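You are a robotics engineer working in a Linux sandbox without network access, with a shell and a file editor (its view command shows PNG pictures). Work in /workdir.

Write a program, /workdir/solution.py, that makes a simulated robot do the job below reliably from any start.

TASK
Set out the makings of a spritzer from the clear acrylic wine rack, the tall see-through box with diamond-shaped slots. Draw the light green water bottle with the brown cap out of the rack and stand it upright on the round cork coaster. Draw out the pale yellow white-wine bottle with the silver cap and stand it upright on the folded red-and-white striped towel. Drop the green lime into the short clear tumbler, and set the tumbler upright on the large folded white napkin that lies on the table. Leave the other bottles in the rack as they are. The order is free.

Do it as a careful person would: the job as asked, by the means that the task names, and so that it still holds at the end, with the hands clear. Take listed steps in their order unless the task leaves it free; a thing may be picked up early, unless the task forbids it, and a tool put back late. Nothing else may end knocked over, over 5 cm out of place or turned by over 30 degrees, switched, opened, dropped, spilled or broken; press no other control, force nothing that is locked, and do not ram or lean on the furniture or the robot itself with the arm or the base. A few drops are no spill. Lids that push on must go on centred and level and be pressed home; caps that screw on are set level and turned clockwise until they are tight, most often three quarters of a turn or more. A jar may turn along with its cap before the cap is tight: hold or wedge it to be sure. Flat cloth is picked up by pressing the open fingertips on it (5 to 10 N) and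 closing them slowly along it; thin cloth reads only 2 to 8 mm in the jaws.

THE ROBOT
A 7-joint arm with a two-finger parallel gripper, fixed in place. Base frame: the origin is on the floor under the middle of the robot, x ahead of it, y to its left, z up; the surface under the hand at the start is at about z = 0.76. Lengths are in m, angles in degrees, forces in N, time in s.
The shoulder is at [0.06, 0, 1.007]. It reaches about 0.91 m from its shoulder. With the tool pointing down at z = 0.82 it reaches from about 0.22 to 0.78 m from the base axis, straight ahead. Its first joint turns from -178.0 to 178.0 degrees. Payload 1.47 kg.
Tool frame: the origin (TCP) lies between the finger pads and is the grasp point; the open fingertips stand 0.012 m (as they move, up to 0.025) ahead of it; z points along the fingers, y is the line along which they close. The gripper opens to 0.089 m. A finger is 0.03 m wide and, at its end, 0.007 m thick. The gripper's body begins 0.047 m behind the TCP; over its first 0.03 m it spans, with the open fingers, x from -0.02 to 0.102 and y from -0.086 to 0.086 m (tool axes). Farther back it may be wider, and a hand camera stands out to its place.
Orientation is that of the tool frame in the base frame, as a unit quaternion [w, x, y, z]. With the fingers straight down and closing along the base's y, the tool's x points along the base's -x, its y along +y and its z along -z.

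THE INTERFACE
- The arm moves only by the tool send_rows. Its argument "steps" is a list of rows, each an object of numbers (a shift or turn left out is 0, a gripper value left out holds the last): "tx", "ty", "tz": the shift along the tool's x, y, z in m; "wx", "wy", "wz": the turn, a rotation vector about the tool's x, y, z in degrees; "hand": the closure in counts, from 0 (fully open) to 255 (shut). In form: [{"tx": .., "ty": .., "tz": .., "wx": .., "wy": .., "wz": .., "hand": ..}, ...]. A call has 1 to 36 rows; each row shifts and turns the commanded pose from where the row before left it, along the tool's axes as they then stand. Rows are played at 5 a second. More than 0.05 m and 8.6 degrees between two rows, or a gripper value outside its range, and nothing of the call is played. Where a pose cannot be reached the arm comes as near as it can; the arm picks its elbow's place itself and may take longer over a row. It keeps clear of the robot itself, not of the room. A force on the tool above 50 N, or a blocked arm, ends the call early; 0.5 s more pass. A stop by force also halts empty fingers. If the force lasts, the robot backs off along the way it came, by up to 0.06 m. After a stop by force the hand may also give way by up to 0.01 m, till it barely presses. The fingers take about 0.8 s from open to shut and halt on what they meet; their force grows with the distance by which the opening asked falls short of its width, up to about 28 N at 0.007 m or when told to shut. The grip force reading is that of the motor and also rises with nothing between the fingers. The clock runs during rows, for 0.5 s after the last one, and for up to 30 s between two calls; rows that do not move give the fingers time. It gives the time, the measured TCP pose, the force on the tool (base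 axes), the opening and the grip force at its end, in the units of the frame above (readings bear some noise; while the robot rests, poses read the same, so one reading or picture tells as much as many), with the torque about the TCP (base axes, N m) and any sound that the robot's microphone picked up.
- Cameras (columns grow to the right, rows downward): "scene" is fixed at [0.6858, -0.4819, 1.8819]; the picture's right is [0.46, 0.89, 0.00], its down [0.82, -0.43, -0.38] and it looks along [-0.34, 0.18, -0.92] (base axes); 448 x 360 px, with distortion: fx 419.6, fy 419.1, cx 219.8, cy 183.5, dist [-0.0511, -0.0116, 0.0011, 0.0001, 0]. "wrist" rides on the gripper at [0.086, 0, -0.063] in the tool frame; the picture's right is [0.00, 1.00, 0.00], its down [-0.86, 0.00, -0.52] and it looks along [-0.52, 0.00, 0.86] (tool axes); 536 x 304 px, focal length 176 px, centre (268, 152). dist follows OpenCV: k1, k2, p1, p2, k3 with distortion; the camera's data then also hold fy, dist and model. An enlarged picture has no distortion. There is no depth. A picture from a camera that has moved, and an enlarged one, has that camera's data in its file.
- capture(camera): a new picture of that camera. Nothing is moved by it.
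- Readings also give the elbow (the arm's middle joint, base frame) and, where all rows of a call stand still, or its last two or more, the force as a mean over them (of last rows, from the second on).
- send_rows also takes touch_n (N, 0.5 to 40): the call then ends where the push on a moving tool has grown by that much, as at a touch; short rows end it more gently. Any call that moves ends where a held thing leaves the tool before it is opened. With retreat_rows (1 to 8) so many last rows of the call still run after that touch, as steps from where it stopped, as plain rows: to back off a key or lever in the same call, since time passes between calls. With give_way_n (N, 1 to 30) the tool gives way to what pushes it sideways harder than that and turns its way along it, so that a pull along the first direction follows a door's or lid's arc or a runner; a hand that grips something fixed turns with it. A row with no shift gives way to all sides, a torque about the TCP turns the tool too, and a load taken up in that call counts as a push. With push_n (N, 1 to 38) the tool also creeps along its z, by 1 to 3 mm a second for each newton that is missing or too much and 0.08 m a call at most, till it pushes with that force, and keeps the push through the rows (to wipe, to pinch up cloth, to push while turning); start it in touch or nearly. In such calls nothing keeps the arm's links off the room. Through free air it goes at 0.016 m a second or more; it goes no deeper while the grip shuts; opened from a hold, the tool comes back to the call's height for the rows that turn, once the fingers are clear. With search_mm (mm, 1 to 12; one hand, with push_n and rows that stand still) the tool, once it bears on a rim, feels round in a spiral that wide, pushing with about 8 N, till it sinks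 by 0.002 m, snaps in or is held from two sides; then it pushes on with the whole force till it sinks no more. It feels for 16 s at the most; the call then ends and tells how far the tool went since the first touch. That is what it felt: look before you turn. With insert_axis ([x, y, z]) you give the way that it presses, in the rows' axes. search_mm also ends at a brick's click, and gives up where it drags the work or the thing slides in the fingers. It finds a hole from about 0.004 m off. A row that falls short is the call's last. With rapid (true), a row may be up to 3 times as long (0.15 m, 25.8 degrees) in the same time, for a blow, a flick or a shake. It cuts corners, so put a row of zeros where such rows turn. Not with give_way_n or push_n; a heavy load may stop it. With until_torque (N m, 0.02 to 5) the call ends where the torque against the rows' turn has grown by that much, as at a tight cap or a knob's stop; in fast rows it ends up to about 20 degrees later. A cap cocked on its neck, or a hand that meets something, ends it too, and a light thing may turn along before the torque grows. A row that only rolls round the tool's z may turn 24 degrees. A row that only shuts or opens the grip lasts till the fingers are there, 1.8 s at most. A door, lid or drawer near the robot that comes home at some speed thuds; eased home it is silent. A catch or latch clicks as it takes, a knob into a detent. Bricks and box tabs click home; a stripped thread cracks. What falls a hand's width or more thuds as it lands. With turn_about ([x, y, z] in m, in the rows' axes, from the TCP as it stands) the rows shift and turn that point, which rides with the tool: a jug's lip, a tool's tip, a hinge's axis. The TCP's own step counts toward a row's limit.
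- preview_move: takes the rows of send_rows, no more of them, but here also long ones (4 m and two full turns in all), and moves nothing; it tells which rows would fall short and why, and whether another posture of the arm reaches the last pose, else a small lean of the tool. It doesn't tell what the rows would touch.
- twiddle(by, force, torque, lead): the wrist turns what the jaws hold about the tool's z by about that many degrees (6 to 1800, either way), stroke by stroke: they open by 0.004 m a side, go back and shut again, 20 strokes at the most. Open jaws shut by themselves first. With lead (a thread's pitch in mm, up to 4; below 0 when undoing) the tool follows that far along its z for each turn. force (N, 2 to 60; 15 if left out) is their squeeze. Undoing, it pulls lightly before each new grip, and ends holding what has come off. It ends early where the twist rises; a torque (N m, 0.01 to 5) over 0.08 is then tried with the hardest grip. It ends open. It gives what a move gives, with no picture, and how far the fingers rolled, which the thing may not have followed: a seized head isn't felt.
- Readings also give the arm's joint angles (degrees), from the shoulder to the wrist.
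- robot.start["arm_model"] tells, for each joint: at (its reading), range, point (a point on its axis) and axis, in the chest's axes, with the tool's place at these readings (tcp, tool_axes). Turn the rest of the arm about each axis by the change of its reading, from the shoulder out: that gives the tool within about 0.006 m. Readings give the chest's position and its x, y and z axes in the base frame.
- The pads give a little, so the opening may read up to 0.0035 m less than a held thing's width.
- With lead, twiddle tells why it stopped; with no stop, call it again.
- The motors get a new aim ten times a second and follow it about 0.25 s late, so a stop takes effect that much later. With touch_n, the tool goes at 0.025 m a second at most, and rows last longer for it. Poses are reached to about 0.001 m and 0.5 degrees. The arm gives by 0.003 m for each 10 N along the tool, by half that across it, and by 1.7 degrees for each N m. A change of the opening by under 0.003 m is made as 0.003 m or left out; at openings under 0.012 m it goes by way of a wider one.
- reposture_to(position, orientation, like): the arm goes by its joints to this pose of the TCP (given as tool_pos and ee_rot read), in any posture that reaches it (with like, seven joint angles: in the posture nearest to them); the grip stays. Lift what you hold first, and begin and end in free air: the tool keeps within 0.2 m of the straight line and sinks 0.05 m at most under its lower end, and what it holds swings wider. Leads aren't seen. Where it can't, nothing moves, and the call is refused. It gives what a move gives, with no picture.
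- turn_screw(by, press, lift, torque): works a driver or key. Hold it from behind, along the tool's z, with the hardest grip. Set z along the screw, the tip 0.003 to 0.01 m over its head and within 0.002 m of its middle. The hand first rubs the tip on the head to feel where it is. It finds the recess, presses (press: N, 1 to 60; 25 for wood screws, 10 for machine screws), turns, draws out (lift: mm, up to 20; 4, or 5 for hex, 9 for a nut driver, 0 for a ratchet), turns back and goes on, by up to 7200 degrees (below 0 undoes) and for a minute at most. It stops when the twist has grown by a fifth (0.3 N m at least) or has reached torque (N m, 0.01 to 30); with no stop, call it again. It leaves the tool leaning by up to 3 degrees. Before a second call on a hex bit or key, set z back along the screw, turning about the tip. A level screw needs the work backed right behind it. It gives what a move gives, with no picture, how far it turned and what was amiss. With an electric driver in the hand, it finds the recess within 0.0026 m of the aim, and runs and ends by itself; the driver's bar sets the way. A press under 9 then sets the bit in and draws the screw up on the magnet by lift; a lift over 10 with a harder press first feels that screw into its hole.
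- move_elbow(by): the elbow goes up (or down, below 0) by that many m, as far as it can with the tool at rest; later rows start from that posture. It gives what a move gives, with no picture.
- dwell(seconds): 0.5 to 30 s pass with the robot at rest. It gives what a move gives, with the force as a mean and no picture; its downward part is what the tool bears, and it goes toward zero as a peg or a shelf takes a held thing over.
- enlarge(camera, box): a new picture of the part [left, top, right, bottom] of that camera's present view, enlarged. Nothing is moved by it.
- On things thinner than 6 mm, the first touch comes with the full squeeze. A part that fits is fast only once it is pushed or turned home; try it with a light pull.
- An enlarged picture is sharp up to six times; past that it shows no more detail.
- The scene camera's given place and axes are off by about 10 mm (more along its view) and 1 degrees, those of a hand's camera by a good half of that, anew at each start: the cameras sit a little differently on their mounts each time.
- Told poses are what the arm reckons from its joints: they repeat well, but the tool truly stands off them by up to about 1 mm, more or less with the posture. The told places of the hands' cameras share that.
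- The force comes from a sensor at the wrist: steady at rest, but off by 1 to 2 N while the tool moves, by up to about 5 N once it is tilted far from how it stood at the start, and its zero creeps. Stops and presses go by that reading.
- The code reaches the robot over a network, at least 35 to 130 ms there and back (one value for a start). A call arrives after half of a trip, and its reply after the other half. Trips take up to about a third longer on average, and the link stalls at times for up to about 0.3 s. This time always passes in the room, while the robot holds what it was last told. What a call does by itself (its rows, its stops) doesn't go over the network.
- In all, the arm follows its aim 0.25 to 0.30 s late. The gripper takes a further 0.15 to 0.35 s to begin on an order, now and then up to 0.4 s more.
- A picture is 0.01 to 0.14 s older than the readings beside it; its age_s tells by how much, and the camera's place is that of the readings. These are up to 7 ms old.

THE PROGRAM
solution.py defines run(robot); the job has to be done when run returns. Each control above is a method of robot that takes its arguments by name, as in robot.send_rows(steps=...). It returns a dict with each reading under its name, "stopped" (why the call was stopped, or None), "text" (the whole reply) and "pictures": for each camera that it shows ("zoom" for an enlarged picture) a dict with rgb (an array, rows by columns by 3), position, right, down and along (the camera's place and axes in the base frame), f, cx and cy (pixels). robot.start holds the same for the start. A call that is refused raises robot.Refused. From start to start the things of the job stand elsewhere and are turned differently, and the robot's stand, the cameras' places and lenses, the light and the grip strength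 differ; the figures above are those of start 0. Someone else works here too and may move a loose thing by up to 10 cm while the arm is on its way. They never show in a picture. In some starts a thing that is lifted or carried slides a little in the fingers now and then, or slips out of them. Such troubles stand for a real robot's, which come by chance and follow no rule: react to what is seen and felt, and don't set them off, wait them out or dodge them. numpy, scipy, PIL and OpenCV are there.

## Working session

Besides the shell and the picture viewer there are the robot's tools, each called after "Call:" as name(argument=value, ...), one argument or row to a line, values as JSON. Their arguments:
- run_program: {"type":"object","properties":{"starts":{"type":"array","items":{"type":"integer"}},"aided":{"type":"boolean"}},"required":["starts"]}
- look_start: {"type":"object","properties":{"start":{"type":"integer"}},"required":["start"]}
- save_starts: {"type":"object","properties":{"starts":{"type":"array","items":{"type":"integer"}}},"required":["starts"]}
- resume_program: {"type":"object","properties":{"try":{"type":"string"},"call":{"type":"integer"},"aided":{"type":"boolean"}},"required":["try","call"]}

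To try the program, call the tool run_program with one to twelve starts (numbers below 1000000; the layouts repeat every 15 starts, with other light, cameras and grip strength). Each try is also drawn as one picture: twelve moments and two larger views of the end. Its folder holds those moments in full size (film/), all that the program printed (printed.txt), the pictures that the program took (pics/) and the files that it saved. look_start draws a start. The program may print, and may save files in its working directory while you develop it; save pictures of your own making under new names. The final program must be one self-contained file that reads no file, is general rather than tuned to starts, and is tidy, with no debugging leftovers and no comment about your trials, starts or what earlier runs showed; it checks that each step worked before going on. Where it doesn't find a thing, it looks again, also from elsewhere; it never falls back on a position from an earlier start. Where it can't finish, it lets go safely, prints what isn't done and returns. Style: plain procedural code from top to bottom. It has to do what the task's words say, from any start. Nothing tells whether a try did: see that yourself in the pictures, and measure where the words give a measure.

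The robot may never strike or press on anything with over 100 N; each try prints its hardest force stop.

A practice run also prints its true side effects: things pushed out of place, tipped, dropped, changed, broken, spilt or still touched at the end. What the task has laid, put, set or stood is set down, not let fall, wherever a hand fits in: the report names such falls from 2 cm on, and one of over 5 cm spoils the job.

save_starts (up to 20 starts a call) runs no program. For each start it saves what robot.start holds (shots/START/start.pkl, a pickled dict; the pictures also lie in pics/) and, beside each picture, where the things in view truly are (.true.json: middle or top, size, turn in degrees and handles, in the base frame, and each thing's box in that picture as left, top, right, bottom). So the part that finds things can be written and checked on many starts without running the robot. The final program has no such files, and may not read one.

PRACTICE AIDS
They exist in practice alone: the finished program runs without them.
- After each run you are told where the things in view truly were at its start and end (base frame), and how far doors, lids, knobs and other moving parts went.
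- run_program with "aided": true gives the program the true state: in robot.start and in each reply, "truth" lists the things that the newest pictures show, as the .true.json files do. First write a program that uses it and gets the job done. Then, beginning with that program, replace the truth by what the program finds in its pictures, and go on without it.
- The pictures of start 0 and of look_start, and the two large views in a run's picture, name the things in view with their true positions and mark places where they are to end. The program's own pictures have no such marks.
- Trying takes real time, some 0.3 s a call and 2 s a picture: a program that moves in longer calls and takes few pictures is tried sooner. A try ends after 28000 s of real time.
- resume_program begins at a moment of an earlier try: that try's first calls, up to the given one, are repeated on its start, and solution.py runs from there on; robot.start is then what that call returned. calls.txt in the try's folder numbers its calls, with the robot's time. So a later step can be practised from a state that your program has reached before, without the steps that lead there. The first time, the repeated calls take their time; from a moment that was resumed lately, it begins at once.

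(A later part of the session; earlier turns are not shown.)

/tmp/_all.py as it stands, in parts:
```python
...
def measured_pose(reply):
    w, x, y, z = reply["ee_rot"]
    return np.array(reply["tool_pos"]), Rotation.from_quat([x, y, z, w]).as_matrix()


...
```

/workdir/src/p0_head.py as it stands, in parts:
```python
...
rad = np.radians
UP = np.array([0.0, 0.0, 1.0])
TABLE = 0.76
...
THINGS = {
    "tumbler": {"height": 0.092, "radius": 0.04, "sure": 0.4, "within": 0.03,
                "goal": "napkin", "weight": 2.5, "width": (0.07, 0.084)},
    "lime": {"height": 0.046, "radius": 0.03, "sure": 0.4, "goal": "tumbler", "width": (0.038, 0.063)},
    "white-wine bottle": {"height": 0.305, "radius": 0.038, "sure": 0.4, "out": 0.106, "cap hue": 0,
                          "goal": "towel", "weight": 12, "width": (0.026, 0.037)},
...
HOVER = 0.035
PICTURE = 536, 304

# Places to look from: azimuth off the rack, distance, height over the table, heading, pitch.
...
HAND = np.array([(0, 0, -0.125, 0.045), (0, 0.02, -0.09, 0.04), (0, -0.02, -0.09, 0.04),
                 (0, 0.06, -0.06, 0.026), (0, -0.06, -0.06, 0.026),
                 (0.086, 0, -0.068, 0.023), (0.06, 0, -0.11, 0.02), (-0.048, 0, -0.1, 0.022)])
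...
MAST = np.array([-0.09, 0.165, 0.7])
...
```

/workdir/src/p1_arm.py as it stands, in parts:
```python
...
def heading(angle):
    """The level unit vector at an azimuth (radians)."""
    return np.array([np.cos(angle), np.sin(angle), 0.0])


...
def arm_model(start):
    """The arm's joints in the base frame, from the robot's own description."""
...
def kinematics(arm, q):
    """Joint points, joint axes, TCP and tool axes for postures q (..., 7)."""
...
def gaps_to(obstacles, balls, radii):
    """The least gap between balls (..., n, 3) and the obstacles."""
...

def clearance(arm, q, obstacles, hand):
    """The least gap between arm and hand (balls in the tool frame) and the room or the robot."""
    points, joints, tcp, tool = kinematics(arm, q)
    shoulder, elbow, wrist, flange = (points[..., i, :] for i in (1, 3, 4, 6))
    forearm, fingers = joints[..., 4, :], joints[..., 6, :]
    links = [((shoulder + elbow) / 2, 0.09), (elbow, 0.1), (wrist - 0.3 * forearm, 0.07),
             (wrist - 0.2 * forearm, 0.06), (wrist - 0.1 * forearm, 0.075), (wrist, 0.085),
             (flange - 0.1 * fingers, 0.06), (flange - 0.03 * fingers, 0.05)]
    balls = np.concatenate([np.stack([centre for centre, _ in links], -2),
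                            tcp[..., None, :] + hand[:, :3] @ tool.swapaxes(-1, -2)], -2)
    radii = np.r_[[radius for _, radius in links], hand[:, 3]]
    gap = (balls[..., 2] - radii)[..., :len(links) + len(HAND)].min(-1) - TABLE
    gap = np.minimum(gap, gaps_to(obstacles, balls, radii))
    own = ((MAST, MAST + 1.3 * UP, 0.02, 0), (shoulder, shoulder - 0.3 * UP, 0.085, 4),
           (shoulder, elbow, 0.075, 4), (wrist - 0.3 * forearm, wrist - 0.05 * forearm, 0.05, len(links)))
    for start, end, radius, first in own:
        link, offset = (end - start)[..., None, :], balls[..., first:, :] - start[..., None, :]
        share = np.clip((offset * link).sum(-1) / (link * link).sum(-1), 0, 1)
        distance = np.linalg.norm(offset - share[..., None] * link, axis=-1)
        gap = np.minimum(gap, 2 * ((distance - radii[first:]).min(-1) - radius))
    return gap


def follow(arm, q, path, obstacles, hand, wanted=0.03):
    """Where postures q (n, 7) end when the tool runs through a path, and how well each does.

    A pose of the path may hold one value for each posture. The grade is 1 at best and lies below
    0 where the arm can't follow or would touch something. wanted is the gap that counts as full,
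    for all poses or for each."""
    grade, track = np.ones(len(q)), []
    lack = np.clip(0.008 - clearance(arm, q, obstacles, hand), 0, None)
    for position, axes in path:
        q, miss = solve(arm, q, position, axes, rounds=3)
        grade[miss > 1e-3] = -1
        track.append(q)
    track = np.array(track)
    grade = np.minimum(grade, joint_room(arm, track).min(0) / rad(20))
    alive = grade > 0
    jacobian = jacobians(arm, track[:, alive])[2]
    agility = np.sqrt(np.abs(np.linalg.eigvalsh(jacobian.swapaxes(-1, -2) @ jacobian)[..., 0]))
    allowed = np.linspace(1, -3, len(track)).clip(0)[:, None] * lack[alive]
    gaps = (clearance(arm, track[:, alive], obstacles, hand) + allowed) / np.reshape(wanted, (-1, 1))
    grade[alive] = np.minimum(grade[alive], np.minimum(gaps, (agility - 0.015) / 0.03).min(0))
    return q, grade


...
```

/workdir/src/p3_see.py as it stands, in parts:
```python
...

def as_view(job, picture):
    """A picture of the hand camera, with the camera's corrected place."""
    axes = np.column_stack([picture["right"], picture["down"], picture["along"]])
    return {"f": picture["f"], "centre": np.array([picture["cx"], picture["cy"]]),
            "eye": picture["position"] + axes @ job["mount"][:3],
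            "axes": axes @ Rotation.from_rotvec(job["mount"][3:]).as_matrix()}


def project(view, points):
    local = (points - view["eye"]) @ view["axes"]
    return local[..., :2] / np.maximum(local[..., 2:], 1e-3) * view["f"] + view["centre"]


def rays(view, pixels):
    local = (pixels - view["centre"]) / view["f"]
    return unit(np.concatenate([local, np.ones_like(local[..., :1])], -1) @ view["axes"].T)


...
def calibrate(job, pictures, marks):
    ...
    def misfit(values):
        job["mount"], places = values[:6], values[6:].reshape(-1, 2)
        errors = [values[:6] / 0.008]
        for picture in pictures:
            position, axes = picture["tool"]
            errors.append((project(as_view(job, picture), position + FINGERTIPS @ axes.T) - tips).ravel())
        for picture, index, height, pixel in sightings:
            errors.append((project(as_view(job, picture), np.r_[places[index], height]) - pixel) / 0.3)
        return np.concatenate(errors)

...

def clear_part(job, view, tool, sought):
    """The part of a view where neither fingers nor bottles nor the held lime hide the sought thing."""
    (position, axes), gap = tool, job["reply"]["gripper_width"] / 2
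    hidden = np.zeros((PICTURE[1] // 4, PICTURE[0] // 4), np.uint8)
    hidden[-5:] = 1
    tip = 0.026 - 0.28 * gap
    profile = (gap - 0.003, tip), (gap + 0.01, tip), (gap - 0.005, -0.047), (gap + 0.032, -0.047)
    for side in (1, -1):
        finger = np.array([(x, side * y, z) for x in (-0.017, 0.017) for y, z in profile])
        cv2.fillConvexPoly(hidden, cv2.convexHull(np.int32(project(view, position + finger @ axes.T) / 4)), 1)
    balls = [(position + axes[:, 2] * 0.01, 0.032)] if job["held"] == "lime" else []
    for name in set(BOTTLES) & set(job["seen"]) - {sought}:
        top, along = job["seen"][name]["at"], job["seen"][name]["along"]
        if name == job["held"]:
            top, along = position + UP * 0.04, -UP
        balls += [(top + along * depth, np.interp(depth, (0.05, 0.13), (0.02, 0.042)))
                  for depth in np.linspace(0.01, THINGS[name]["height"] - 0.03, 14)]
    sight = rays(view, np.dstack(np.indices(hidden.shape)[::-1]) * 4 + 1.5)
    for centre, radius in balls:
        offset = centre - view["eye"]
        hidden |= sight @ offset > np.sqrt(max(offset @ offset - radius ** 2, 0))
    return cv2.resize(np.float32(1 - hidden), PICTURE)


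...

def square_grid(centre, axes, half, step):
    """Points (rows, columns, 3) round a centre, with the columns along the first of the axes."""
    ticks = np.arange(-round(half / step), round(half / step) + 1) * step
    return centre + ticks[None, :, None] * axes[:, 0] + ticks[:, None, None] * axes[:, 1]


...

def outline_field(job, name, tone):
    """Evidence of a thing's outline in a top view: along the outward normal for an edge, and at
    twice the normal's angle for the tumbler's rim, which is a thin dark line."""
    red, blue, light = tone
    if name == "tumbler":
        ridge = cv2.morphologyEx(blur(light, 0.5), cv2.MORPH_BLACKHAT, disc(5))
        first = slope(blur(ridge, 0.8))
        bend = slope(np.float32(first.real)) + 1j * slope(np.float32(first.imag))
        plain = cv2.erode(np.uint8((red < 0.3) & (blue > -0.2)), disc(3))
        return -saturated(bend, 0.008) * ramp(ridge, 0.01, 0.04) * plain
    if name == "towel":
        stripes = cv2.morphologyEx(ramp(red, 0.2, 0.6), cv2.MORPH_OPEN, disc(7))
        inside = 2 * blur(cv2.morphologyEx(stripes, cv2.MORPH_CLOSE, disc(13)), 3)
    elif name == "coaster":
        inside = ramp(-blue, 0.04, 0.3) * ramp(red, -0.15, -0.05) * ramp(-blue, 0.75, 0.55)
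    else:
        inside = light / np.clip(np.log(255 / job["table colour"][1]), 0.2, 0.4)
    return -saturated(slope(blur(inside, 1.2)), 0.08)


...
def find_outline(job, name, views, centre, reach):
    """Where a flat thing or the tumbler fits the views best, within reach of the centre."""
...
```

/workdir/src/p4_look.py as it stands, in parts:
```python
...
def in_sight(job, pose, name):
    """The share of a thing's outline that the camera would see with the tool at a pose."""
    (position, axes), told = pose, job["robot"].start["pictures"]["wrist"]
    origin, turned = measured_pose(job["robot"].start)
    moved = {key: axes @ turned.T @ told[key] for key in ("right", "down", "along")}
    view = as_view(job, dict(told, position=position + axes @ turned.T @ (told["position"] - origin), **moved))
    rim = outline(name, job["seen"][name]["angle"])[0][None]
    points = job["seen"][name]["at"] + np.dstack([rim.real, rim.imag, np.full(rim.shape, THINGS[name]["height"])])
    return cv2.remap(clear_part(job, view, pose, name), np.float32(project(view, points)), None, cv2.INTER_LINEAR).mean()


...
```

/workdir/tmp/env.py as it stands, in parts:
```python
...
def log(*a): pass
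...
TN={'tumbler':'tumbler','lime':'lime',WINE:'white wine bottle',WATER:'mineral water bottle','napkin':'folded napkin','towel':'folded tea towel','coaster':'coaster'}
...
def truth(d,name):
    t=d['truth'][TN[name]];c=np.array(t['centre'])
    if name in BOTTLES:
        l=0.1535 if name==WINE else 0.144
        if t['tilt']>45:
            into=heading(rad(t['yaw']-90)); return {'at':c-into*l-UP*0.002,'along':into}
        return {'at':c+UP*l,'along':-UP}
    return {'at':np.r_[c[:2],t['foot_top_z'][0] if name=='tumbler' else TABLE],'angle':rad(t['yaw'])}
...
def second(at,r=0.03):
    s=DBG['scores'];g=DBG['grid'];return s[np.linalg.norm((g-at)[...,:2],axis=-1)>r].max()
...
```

```bash
cd /workdir; python - <<'E'
p='src/p1_arm.py';s=open(p).read()
a=s.index('def clearance(');b=s.index('def follow(')
s=s[:a]+'''def arm_balls(arm, q, hand):
    """The centres and radii of balls that make up the arm's links and then the hand."""
    points, joints, tcp, tool = kinematics(arm, q)
    shoulder, elbow, wrist, flange = (points[..., i, :] for i in (1, 3, 4, 6))
    forearm, fingers = joints[..., 4, :], joints[..., 6, :]
    links = [((shoulder + elbow) / 2, 0.09), (elbow, 0.1), (wrist - 0.3 * forearm, 0.07),
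             (wrist - 0.2 * forearm, 0.06), (wrist - 0.1 * forearm, 0.075), (wrist, 0.085),
             (flange - 0.1 * fingers, 0.06), (flange - 0.03 * fingers, 0.05)]
    balls = np.concatenate([np.stack([centre for centre, _ in links], -2),
                            tcp[..., None, :] + hand[:, :3] @ tool.swapaxes(-1, -2)], -2)
    return balls, np.r_[[radius for _, radius in links], hand[:, 3]]


def clearance(arm, q, obstacles, hand):
    """The least gap between arm and hand (balls in the tool frame) and the room or the robot."""
    balls, radii = arm_balls(arm, q, hand)
    links = len(radii) - len(hand)
    gap = (balls[..., 2] - radii)[..., :links + len(HAND)].min(-1) - TABLE
    gap = np.minimum(gap, gaps_to(obstacles, balls, radii))
    upper_arm, elbow, forearm, _, _, wrist = (balls[..., i, :] for i in range(6))
    shoulder = 2 * upper_arm - elbow
    own = ((MAST, MAST + 1.3 * UP, 0.02, 0), (shoulder, shoulder - 0.3 * UP, 0.085, 4),
           (shoulder, elbow, 0.075, 4), (forearm, wrist + (forearm - wrist) / 6, 0.05, links))
    for start, end, radius, first in own:
        link, offset = (end - start)[..., None, :], balls[..., first:, :] - start[..., None, :]
        share = np.clip((offset * link).sum(-1) / (link * link).sum(-1), 0, 1)
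        distance = np.linalg.norm(offset - share[..., None] * link, axis=-1)
        gap = np.minimum(gap, 2 * ((distance - radii[first:]).min(-1) - radius))
    return gap


'''+s[b:]
open(p,'w').write(s)

p='src/p3_see.py';s=open(p).read()
s=s.replace('''def as_view(job, picture):
    """A picture of the hand camera, with the camera's corrected place."""
    axes = np.column_stack([picture["right"], picture["down"], picture["along"]])
    return {"f": picture["f"], "centre": np.array([picture["cx"], picture["cy"]]),
            "eye": picture["position"] + axes @ job["mount"][:3],
            "axes": axes @ Rotation.from_rotvec(job["mount"][3:]).as_matrix()}
''','''def as_view(picture, mount):
    """The camera of a picture, corrected by the shift and the turn with which it sits on its mount."""
    axes = np.column_stack([picture["right"], picture["down"], picture["along"]])
    return {"f": picture["f"], "centre": np.array([picture["cx"], picture["cy"]]), "size": picture["rgb"].shape[:2],
            "eye": picture["position"] + axes @ mount[:3], "axes": axes @ Rotation.from_rotvec(mount[3:]).as_matrix()}
''')
s=s.replace('''        job["mount"], places = values[:6], values[6:].reshape(-1, 2)
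        errors = [values[:6] / 0.008]''','''        mount, places = values[:6], values[6:].reshape(-1, 2)
        errors = [mount / 0.008]''').replace('as_view(job, picture), position','as_view(picture, mount), position').replace('as_view(job, picture), np.r_','as_view(picture, mount), np.r_')
a=s.index('def clear_part(');b=s.index('def square_grid(')
s=s[:a]+'''def clear_part(job, view, tool, sought, balls=()):
    """The part of a view where no finger, bottle, held lime or given ball hides the sought thing."""
    (position, axes), gap, balls = tool, job["reply"]["gripper_width"] / 2, list(balls)
    hidden = np.zeros(np.array(view["size"]) // 4, np.uint8)
    hidden[-5:] = 1
    tip = 0.026 - 0.28 * gap
    profile = (gap - 0.003, tip), (gap + 0.01, tip), (gap - 0.005, -0.047), (gap + 0.032, -0.047)
    for side in (1, -1):
        finger = np.array([(x, side * y, z) for x in (-0.017, 0.017) for y, z in profile])
        cv2.fillConvexPoly(hidden, cv2.convexHull(np.int32(project(view, position + finger @ axes.T) / 4)), 1)
    if job["held"] == "lime":
        balls.append((position + axes[:, 2] * 0.01, 0.032))
    for name in set(BOTTLES) & set(job["seen"]) - {sought}:
        top, along = job["seen"][name]["at"], job["seen"][name]["along"]
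        if name == job["held"]:
            top, along = position + UP * 0.04, -UP
        balls += [(top + along * depth, np.interp(depth, (0.05, 0.13), (0.02, 0.042)))
                  for depth in np.linspace(0.01, THINGS[name]["height"] - 0.03, 14)]
    sight = rays(view, np.dstack(np.indices(hidden.shape)[::-1]) * 4 + 1.5)
    for centre, radius in balls:
        offset = centre - view["eye"]
        hidden |= sight @ offset > np.sqrt(max(offset @ offset - radius ** 2, 0))
    return cv2.resize(np.float32(1 - hidden), view["size"][::-1])


def tones(rgb, table):
    """Redness, blueness and lightness, all 0 for the table's colour, and the lightness of white."""
    red, green, blue = np.moveaxis(np.log((rgb + 4.0) / (table + 4)), -1, 0)
    return {"tone": np.float32(np.dstack([red - green, blue - green, green])),
            "white": np.clip(np.log(255 / table[1]), 0.2, 0.4)}


def read(job, picture, sought):
    """The view of a picture of the hand camera."""
    view = as_view(picture, job["mount"])
    return dict(view, clear=clear_part(job, view, picture["tool"], sought), **tones(picture["rgb"], job["table colour"]))


def read_scene(job, picture, sought):
    """The view of a new picture of the fixed camera."""
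    lens = np.array([[picture["f"], 0, picture["cx"]], [0, picture["f"], picture["cy"]], [0, 0, 1]])
    view, rgb = as_view(picture, np.zeros(6)), cv2.undistort(picture["rgb"], lens, picture["dist"])
    view["eye"] = view["eye"] + job["scene shift"]
    clear = clear_part(job, view, job["pose"], sought, zip(*arm_balls(job["arm"], job["q"], HAND)))
    return dict(view, clear=clear, **tones(rgb, np.median(rgb, (0, 1))))


'''+s[b:]
s=s.replace('def outline_field(job, name, tone):','def outline_field(name, tone, white):').replace('''light / np.clip(np.log(255 / job["table colour"][1]), 0.2, 0.4)''','light / white').replace('outline_field(job, name, tone)','outline_field(name, tone, view["white"])')
open(p,'w').write(s)
p='src/p0_head.py';s=open(p).read()
s=s.replace('PICTURE = 536, 304\n','')
open(p,'w').write(s)
p='src/p4_look.py';s=open(p).read()
s=s.replace('''as_view(job, dict(told, position=position + axes @ turned.T @ (told["position"] - origin), **moved))''','''as_view(dict(told, position=position + axes @ turned.T @ (told["position"] - origin), **moved), job["mount"])''')
open(p,'w').write(s)
E
cd tmp; cat > a6.py <<'E'
from env import *
import json
ims=[]
for k in sorted(map(int,os.listdir('/workdir/shots'))):
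    s=pickle.load(open('/workdir/shots/%d/start.pkl'%k,'rb'))
    T={}
    for c in('wrist','scene'): T.update({t['name']:t for t in json.load(open('/workdir/shots/%d/pics/000_%s.true.json'%(k,c)))['things']})
    d={'truth':T}
    job={'arm':arm_model(s),'seen':{},'held':None,'scene shift':0,'reply':s,'pose':measured_pose(s),'q':rad(s['joint angles'])}
    tw=truth(d,'towel');into=heading(tw['angle']+np.pi/2);left=np.cross(UP,into)
    job['rack']=(tw['at']+into*0.335+left*0.3,np.column_stack([into,left,UP]))
    v=read_scene(job,s['pictures']['scene'],None);out=[]
    for n in('towel','coaster','napkin','tumbler'):
        if TN[n] not in T: continue
        t=truth(d,n);sc,f=find_outline(job,n,[v],t['at'],0.7)
        out.append('%s %.2f/%.2f %s'%(n[:3],sc,second(f['at'],0.05),((f['at']-t['at'])[:2]*1000).round().astype(int)))
    print(k,' | '.join(out))
E
python a6.py
```

```text
0 tow 0.93/0.34 [-34 -16] | coa 0.93/0.46 [-31 -17] | nap 0.86/0.61 [-31 -15] | tum 0.84/0.30 [-28 -20]
1 tow 0.92/0.33 [-21  -6] | coa 0.93/0.48 [-21  -4] | nap 0.89/0.57 [-20  -1] | tum 0.72/0.26 [-18  -4]
2 tow 0.92/0.34 [ 5 29] | coa 0.93/0.39 [ 1 28] | nap 0.79/0.59 [ 3 27] | tum 0.70/0.31 [-1 21]
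3 tow 0.93/0.35 [-16  15] | coa 0.80/0.40 [-14  17] | nap 0.92/0.61 [-10  19] | tum 0.94/0.30 [-6 20]
4 tow 0.92/0.34 [-17  -6] | coa 0.93/0.42 [-16  -6] | nap 0.90/0.57 [-18  -6] | tum 0.79/0.32 [-16  -9]
5 tow 0.90/0.33 [ 40 -14] | coa 0.92/0.31 [ 37 -10] | nap 0.88/0.48 [ 36 -10] | tum 0.85/0.30 [30 -3]
6 tow 0.93/0.34 [-2  5] | coa 0.93/0.33 [-2  8] | nap 0.91/0.51 [-7  8] | tum 0.92/0.30 [-8 10]
7 tow 0.92/0.34 [-15 -16] | coa 0.93/0.46 [-15 -14] | nap 0.87/0.48 [-17 -12] | tum 0.87/0.29 [-15 -11]
8 tow 0.93/0.35 [-14  -1] | coa 0.86/0.31 [-14  -4] | nap 0.82/0.54 [-8 -2] | tum 0.79/0.26 [  0 -18]
9 tow 0.92/0.34 [ -4 -26] | coa 0.86/0.43 [ -5 -21] | nap 0.75/0.50 [ -5 -16] | tum 0.86/0.27 [ -1 -10]
10 tow 0.90/0.34 [14 10] | coa 0.92/0.30 [11 10] | nap 0.88/0.47 [12  8] | tum 0.67/0.24 [11  7]
11 tow 0.92/0.34 [-16  11] | coa 0.92/0.27 [-16  12] | nap 0.90/0.49 [-18  15] | tum 0.79/0.41 [-19  15]
12 tow 0.92/0.34 [  2 -16] | coa 0.75/0.23 [  1 -14] | nap 0.75/0.51 [ -1 -15] | tum 0.69/0.31 [ -5 -13]
13 tow 0.92/0.34 [-12 -25] | coa 0.92/0.38 [ -8 -20] | nap 0.86/0.49 [-12 -16] | tum 0.82/0.33 [-13 -12]
14 tow 0.92/0.34 [1 4] | coa 0.93/0.34 [1 4] | nap 0.89/0.57 [1 5] | tum 0.85/0.32 [-1  1]
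17 tow 0.93/0.34 [-6  2] | coa 0.94/0.38 [-7  0] | nap 0.76/0.50 [-5  0] | tum 0.79/0.30 [-5 -3]
27 tow 0.93/0.35 [ -6 -17] | coa 0.73/0.23 [ -3 -17] | nap 0.82/0.57 [ -4 -22] | tum 0.86/0.30 [ -6 -26]
28 tow 0.93/0.34 [-20 -19] | coa 0.93/0.33 [-20 -14] | nap 0.79/0.49 [-26 -16] | tum 0.86/0.31 [-29 -14]
29 tow 0.93/0.34 [-7  0] | coa 0.92/0.21 [-9 -1] | nap 0.83/0.50 [-10   2] | tum 0.63/0.27 [-16   4]
30 tow 0.93/0.34 [-10  -8] | coa 0.94/0.37 [-5 -4] | nap 0.87/0.60 [-7 -3] | tum 0.95/0.29 [-4 -1]
31 tow 0.93/0.34 [1 9] | coa 0.94/0.31 [-1  6] | nap 0.86/0.44 [-6  8] | tum 0.84/0.34 [-6 10]
32 tow 0.93/0.35 [0 7] | coa 0.93/0.36 [ 3 11] | nap 0.81/0.56 [ 1 13] | tum 0.81/0.35 [ 2 17]
33 tow 0.90/0.34 [ -8 -12] | coa 0.93/0.36 [-9 -9] | nap 0.88/0.50 [-8 -8] | tum 0.80/0.27 [-6 -9]
34 tow 0.91/0.33 [-2 -7] | coa 0.92/0.44 [ -7 -10] | nap 0.90/0.48 [-10  -3] | tum 0.62/0.26 [-17  -3]
35 tow 0.91/0.34 [ 3 23] | coa 0.93/0.39 [ 7 19] | nap 0.88/0.48 [11 24] | tum 0.86/0.26 [21 17]
36 tow 0.92/0.35 [-25   5] | coa 0.71/0.37 [-21   6] | nap 0.86/0.60 [-21  15] | tum 0.88/0.32 [-15  18]
37 tow 0.93/0.34 [ 9 -8] | coa 0.93/0.40 [ 8 -5] | nap 0.88/0.63 [ 7 -6] | tum 0.91/0.24 [ 4 -5]
38 tow 0.91/0.33 [ -3 -13] | coa 0.92/0.49 [ -3 -12] | nap 0.81/0.46 [ -2 -11] | tum 0.69/0.30 [ -1 -15]
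39 tow 0.92/0.34 [ 3 13] | coa 0.87/0.42 [ 6 16] | nap 0.87/0.59 [10 12] | tum 0.92/0.31 [12 10]
40 tow 0.92/0.34 [ 3 26] | coa 0.94/0.25 [ 1 25] | nap 0.80/0.57 [ 1 23] | tum 0.79/0.37 [ 2 23]
41 tow 0.93/0.34 [-18  18] | coa 0.94/0.36 [-20  17] | nap 0.74/0.66 [-25  15] | tum 0.78/0.32 [-25   8]
42 tow 0.93/0.35 [-31  29] | coa 0.74/0.31 [-34  34] | nap 0.87/0.50 [-28  33] | tum 0.70/0.25 [-21  30]
43 tow 0.92/0.34 [ -3 -10] | coa 0.92/0.36 [ -1 -11] | nap 0.92/0.51 [-1 -8] | tum 0.74/0.26 [ 0 -7]
44 tow 0.91/0.33 [ 1 15] | coa 0.93/0.48 [ 2 15] | nap 0.91/0.46 [ 3 14] | tum 0.87/0.27 [ 5 10]
45 tow 0.92/0.34 [-1  3] | coa 0.93/0.50 [1 2] | nap 0.87/0.44 [1 3] | tum 0.86/0.27 [2 0]
```

```bash
cd /workdir; cat src/p4_look.py | sed -n 1,70p; grep -n "scene" src/p[0-5]*.py | grep -v "^src/p4_bottle"
```

```text
# ---------------------------------------------------------------- looking

def take_picture(job):
    picture = job["robot"].capture(camera="wrist")["pictures"]["wrist"]
    return dict(picture, tool=measured_pose(job["reply"]))


def pictures_from(job, poses):
    """Visit each of the poses that the arm can get to, and take a picture there."""
    for pose in poses:
        if go(job, pose):
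            yield take_picture(job)


def vantages(job, places):
    """Tool poses from (azimuth off the rack, distance, height over the table, heading, pitch)."""
    ahead = azimuth(job["arm"]["ahead"])
    return [(heading(ahead + rad(off)) * distance + UP * (TABLE + height), tool_axes(ahead + rad(facing), rad(pitch)))
            for off, distance, height, facing, pitch in places]


def ground(job, point):
    """The point at the level of what lies on the table there."""
    for name in ("towel", "napkin", "coaster"):
        if name in job["seen"] and apart(point, job["seen"][name]["at"]) < THINGS[name]["radius"]:
            return np.r_[point[:2], TABLE + THINGS[name]["height"]]
    return np.r_[point[:2], TABLE]


def locate(job, name, pictures, reach):
    """Look for a thing within reach of where it was last seen, and note its place if it shows."""
    last, views = job["seen"].get(name), [read(job, picture, name) for picture in pictures]
    if name in BOTTLES:
        score, found = find_cap(name, views, last["at"], last["along"], 0.02, [0.0])
        if score < THINGS[name]["sure"] and last["along"][2] < -0.9:
            top = np.r_[last["at"][:2], TABLE + THINGS[name]["height"]]
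            score, found = find_cap(name, views, top, -UP, min(reach, 0.15), -np.arange(0, 0.016, 0.005))
    else:
        middle = job["rack"][0] - job["rack"][1][:, 0] * 0.3 if last is None else last["at"]
        centre = np.r_[middle[:2], TABLE]
        if name in ("tumbler", "lime") and last:
            centre = ground(job, middle) + UP * 0.012 * (name == "lime" and in_place(job, name))
        score, found = (find_lime if name == "lime" else find_outline)(job, name, views, centre, reach)
    seen_log(job, name, score, found, views)
    if score > THINGS[name]["sure"]:
        job["seen"][name] = found
    return score > THINGS[name]["sure"]


def look_again(job, name):
    return locate(job, name, [take_picture(job)], 0.13)


def search(job, name):
    """Look for a thing from one place after another."""
    pictures = []
    for picture in pictures_from(job, vantages(job, TABLE_VIEWS + SEARCH_VIEWS)):
        pictures = pictures[-2:] + [picture]
        if len(pictures) > 1 and any(locate(job, name, pictures, reach) for reach in (0.13, 0.9)):
            return
    raise Setback(f"the {name} is nowhere to be seen")


def in_sight(job, pose, name):
    """The share of a thing's outline that the camera would see with the tool at a pose."""
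    (position, axes), told = pose, job["robot"].start["pictures"]["wrist"]
    origin, turned = measured_pose(job["robot"].start)
    moved = {key: axes @ turned.T @ told[key] for key in ("right", "down", "along")}
src/p1_arm.py:70:    camera = start["pictures"]["scene"]
src/p3_see.py:115:def read_scene(job, picture, sought):
src/p3_see.py:119:    view["eye"] = view["eye"] + job["scene shift"]
```

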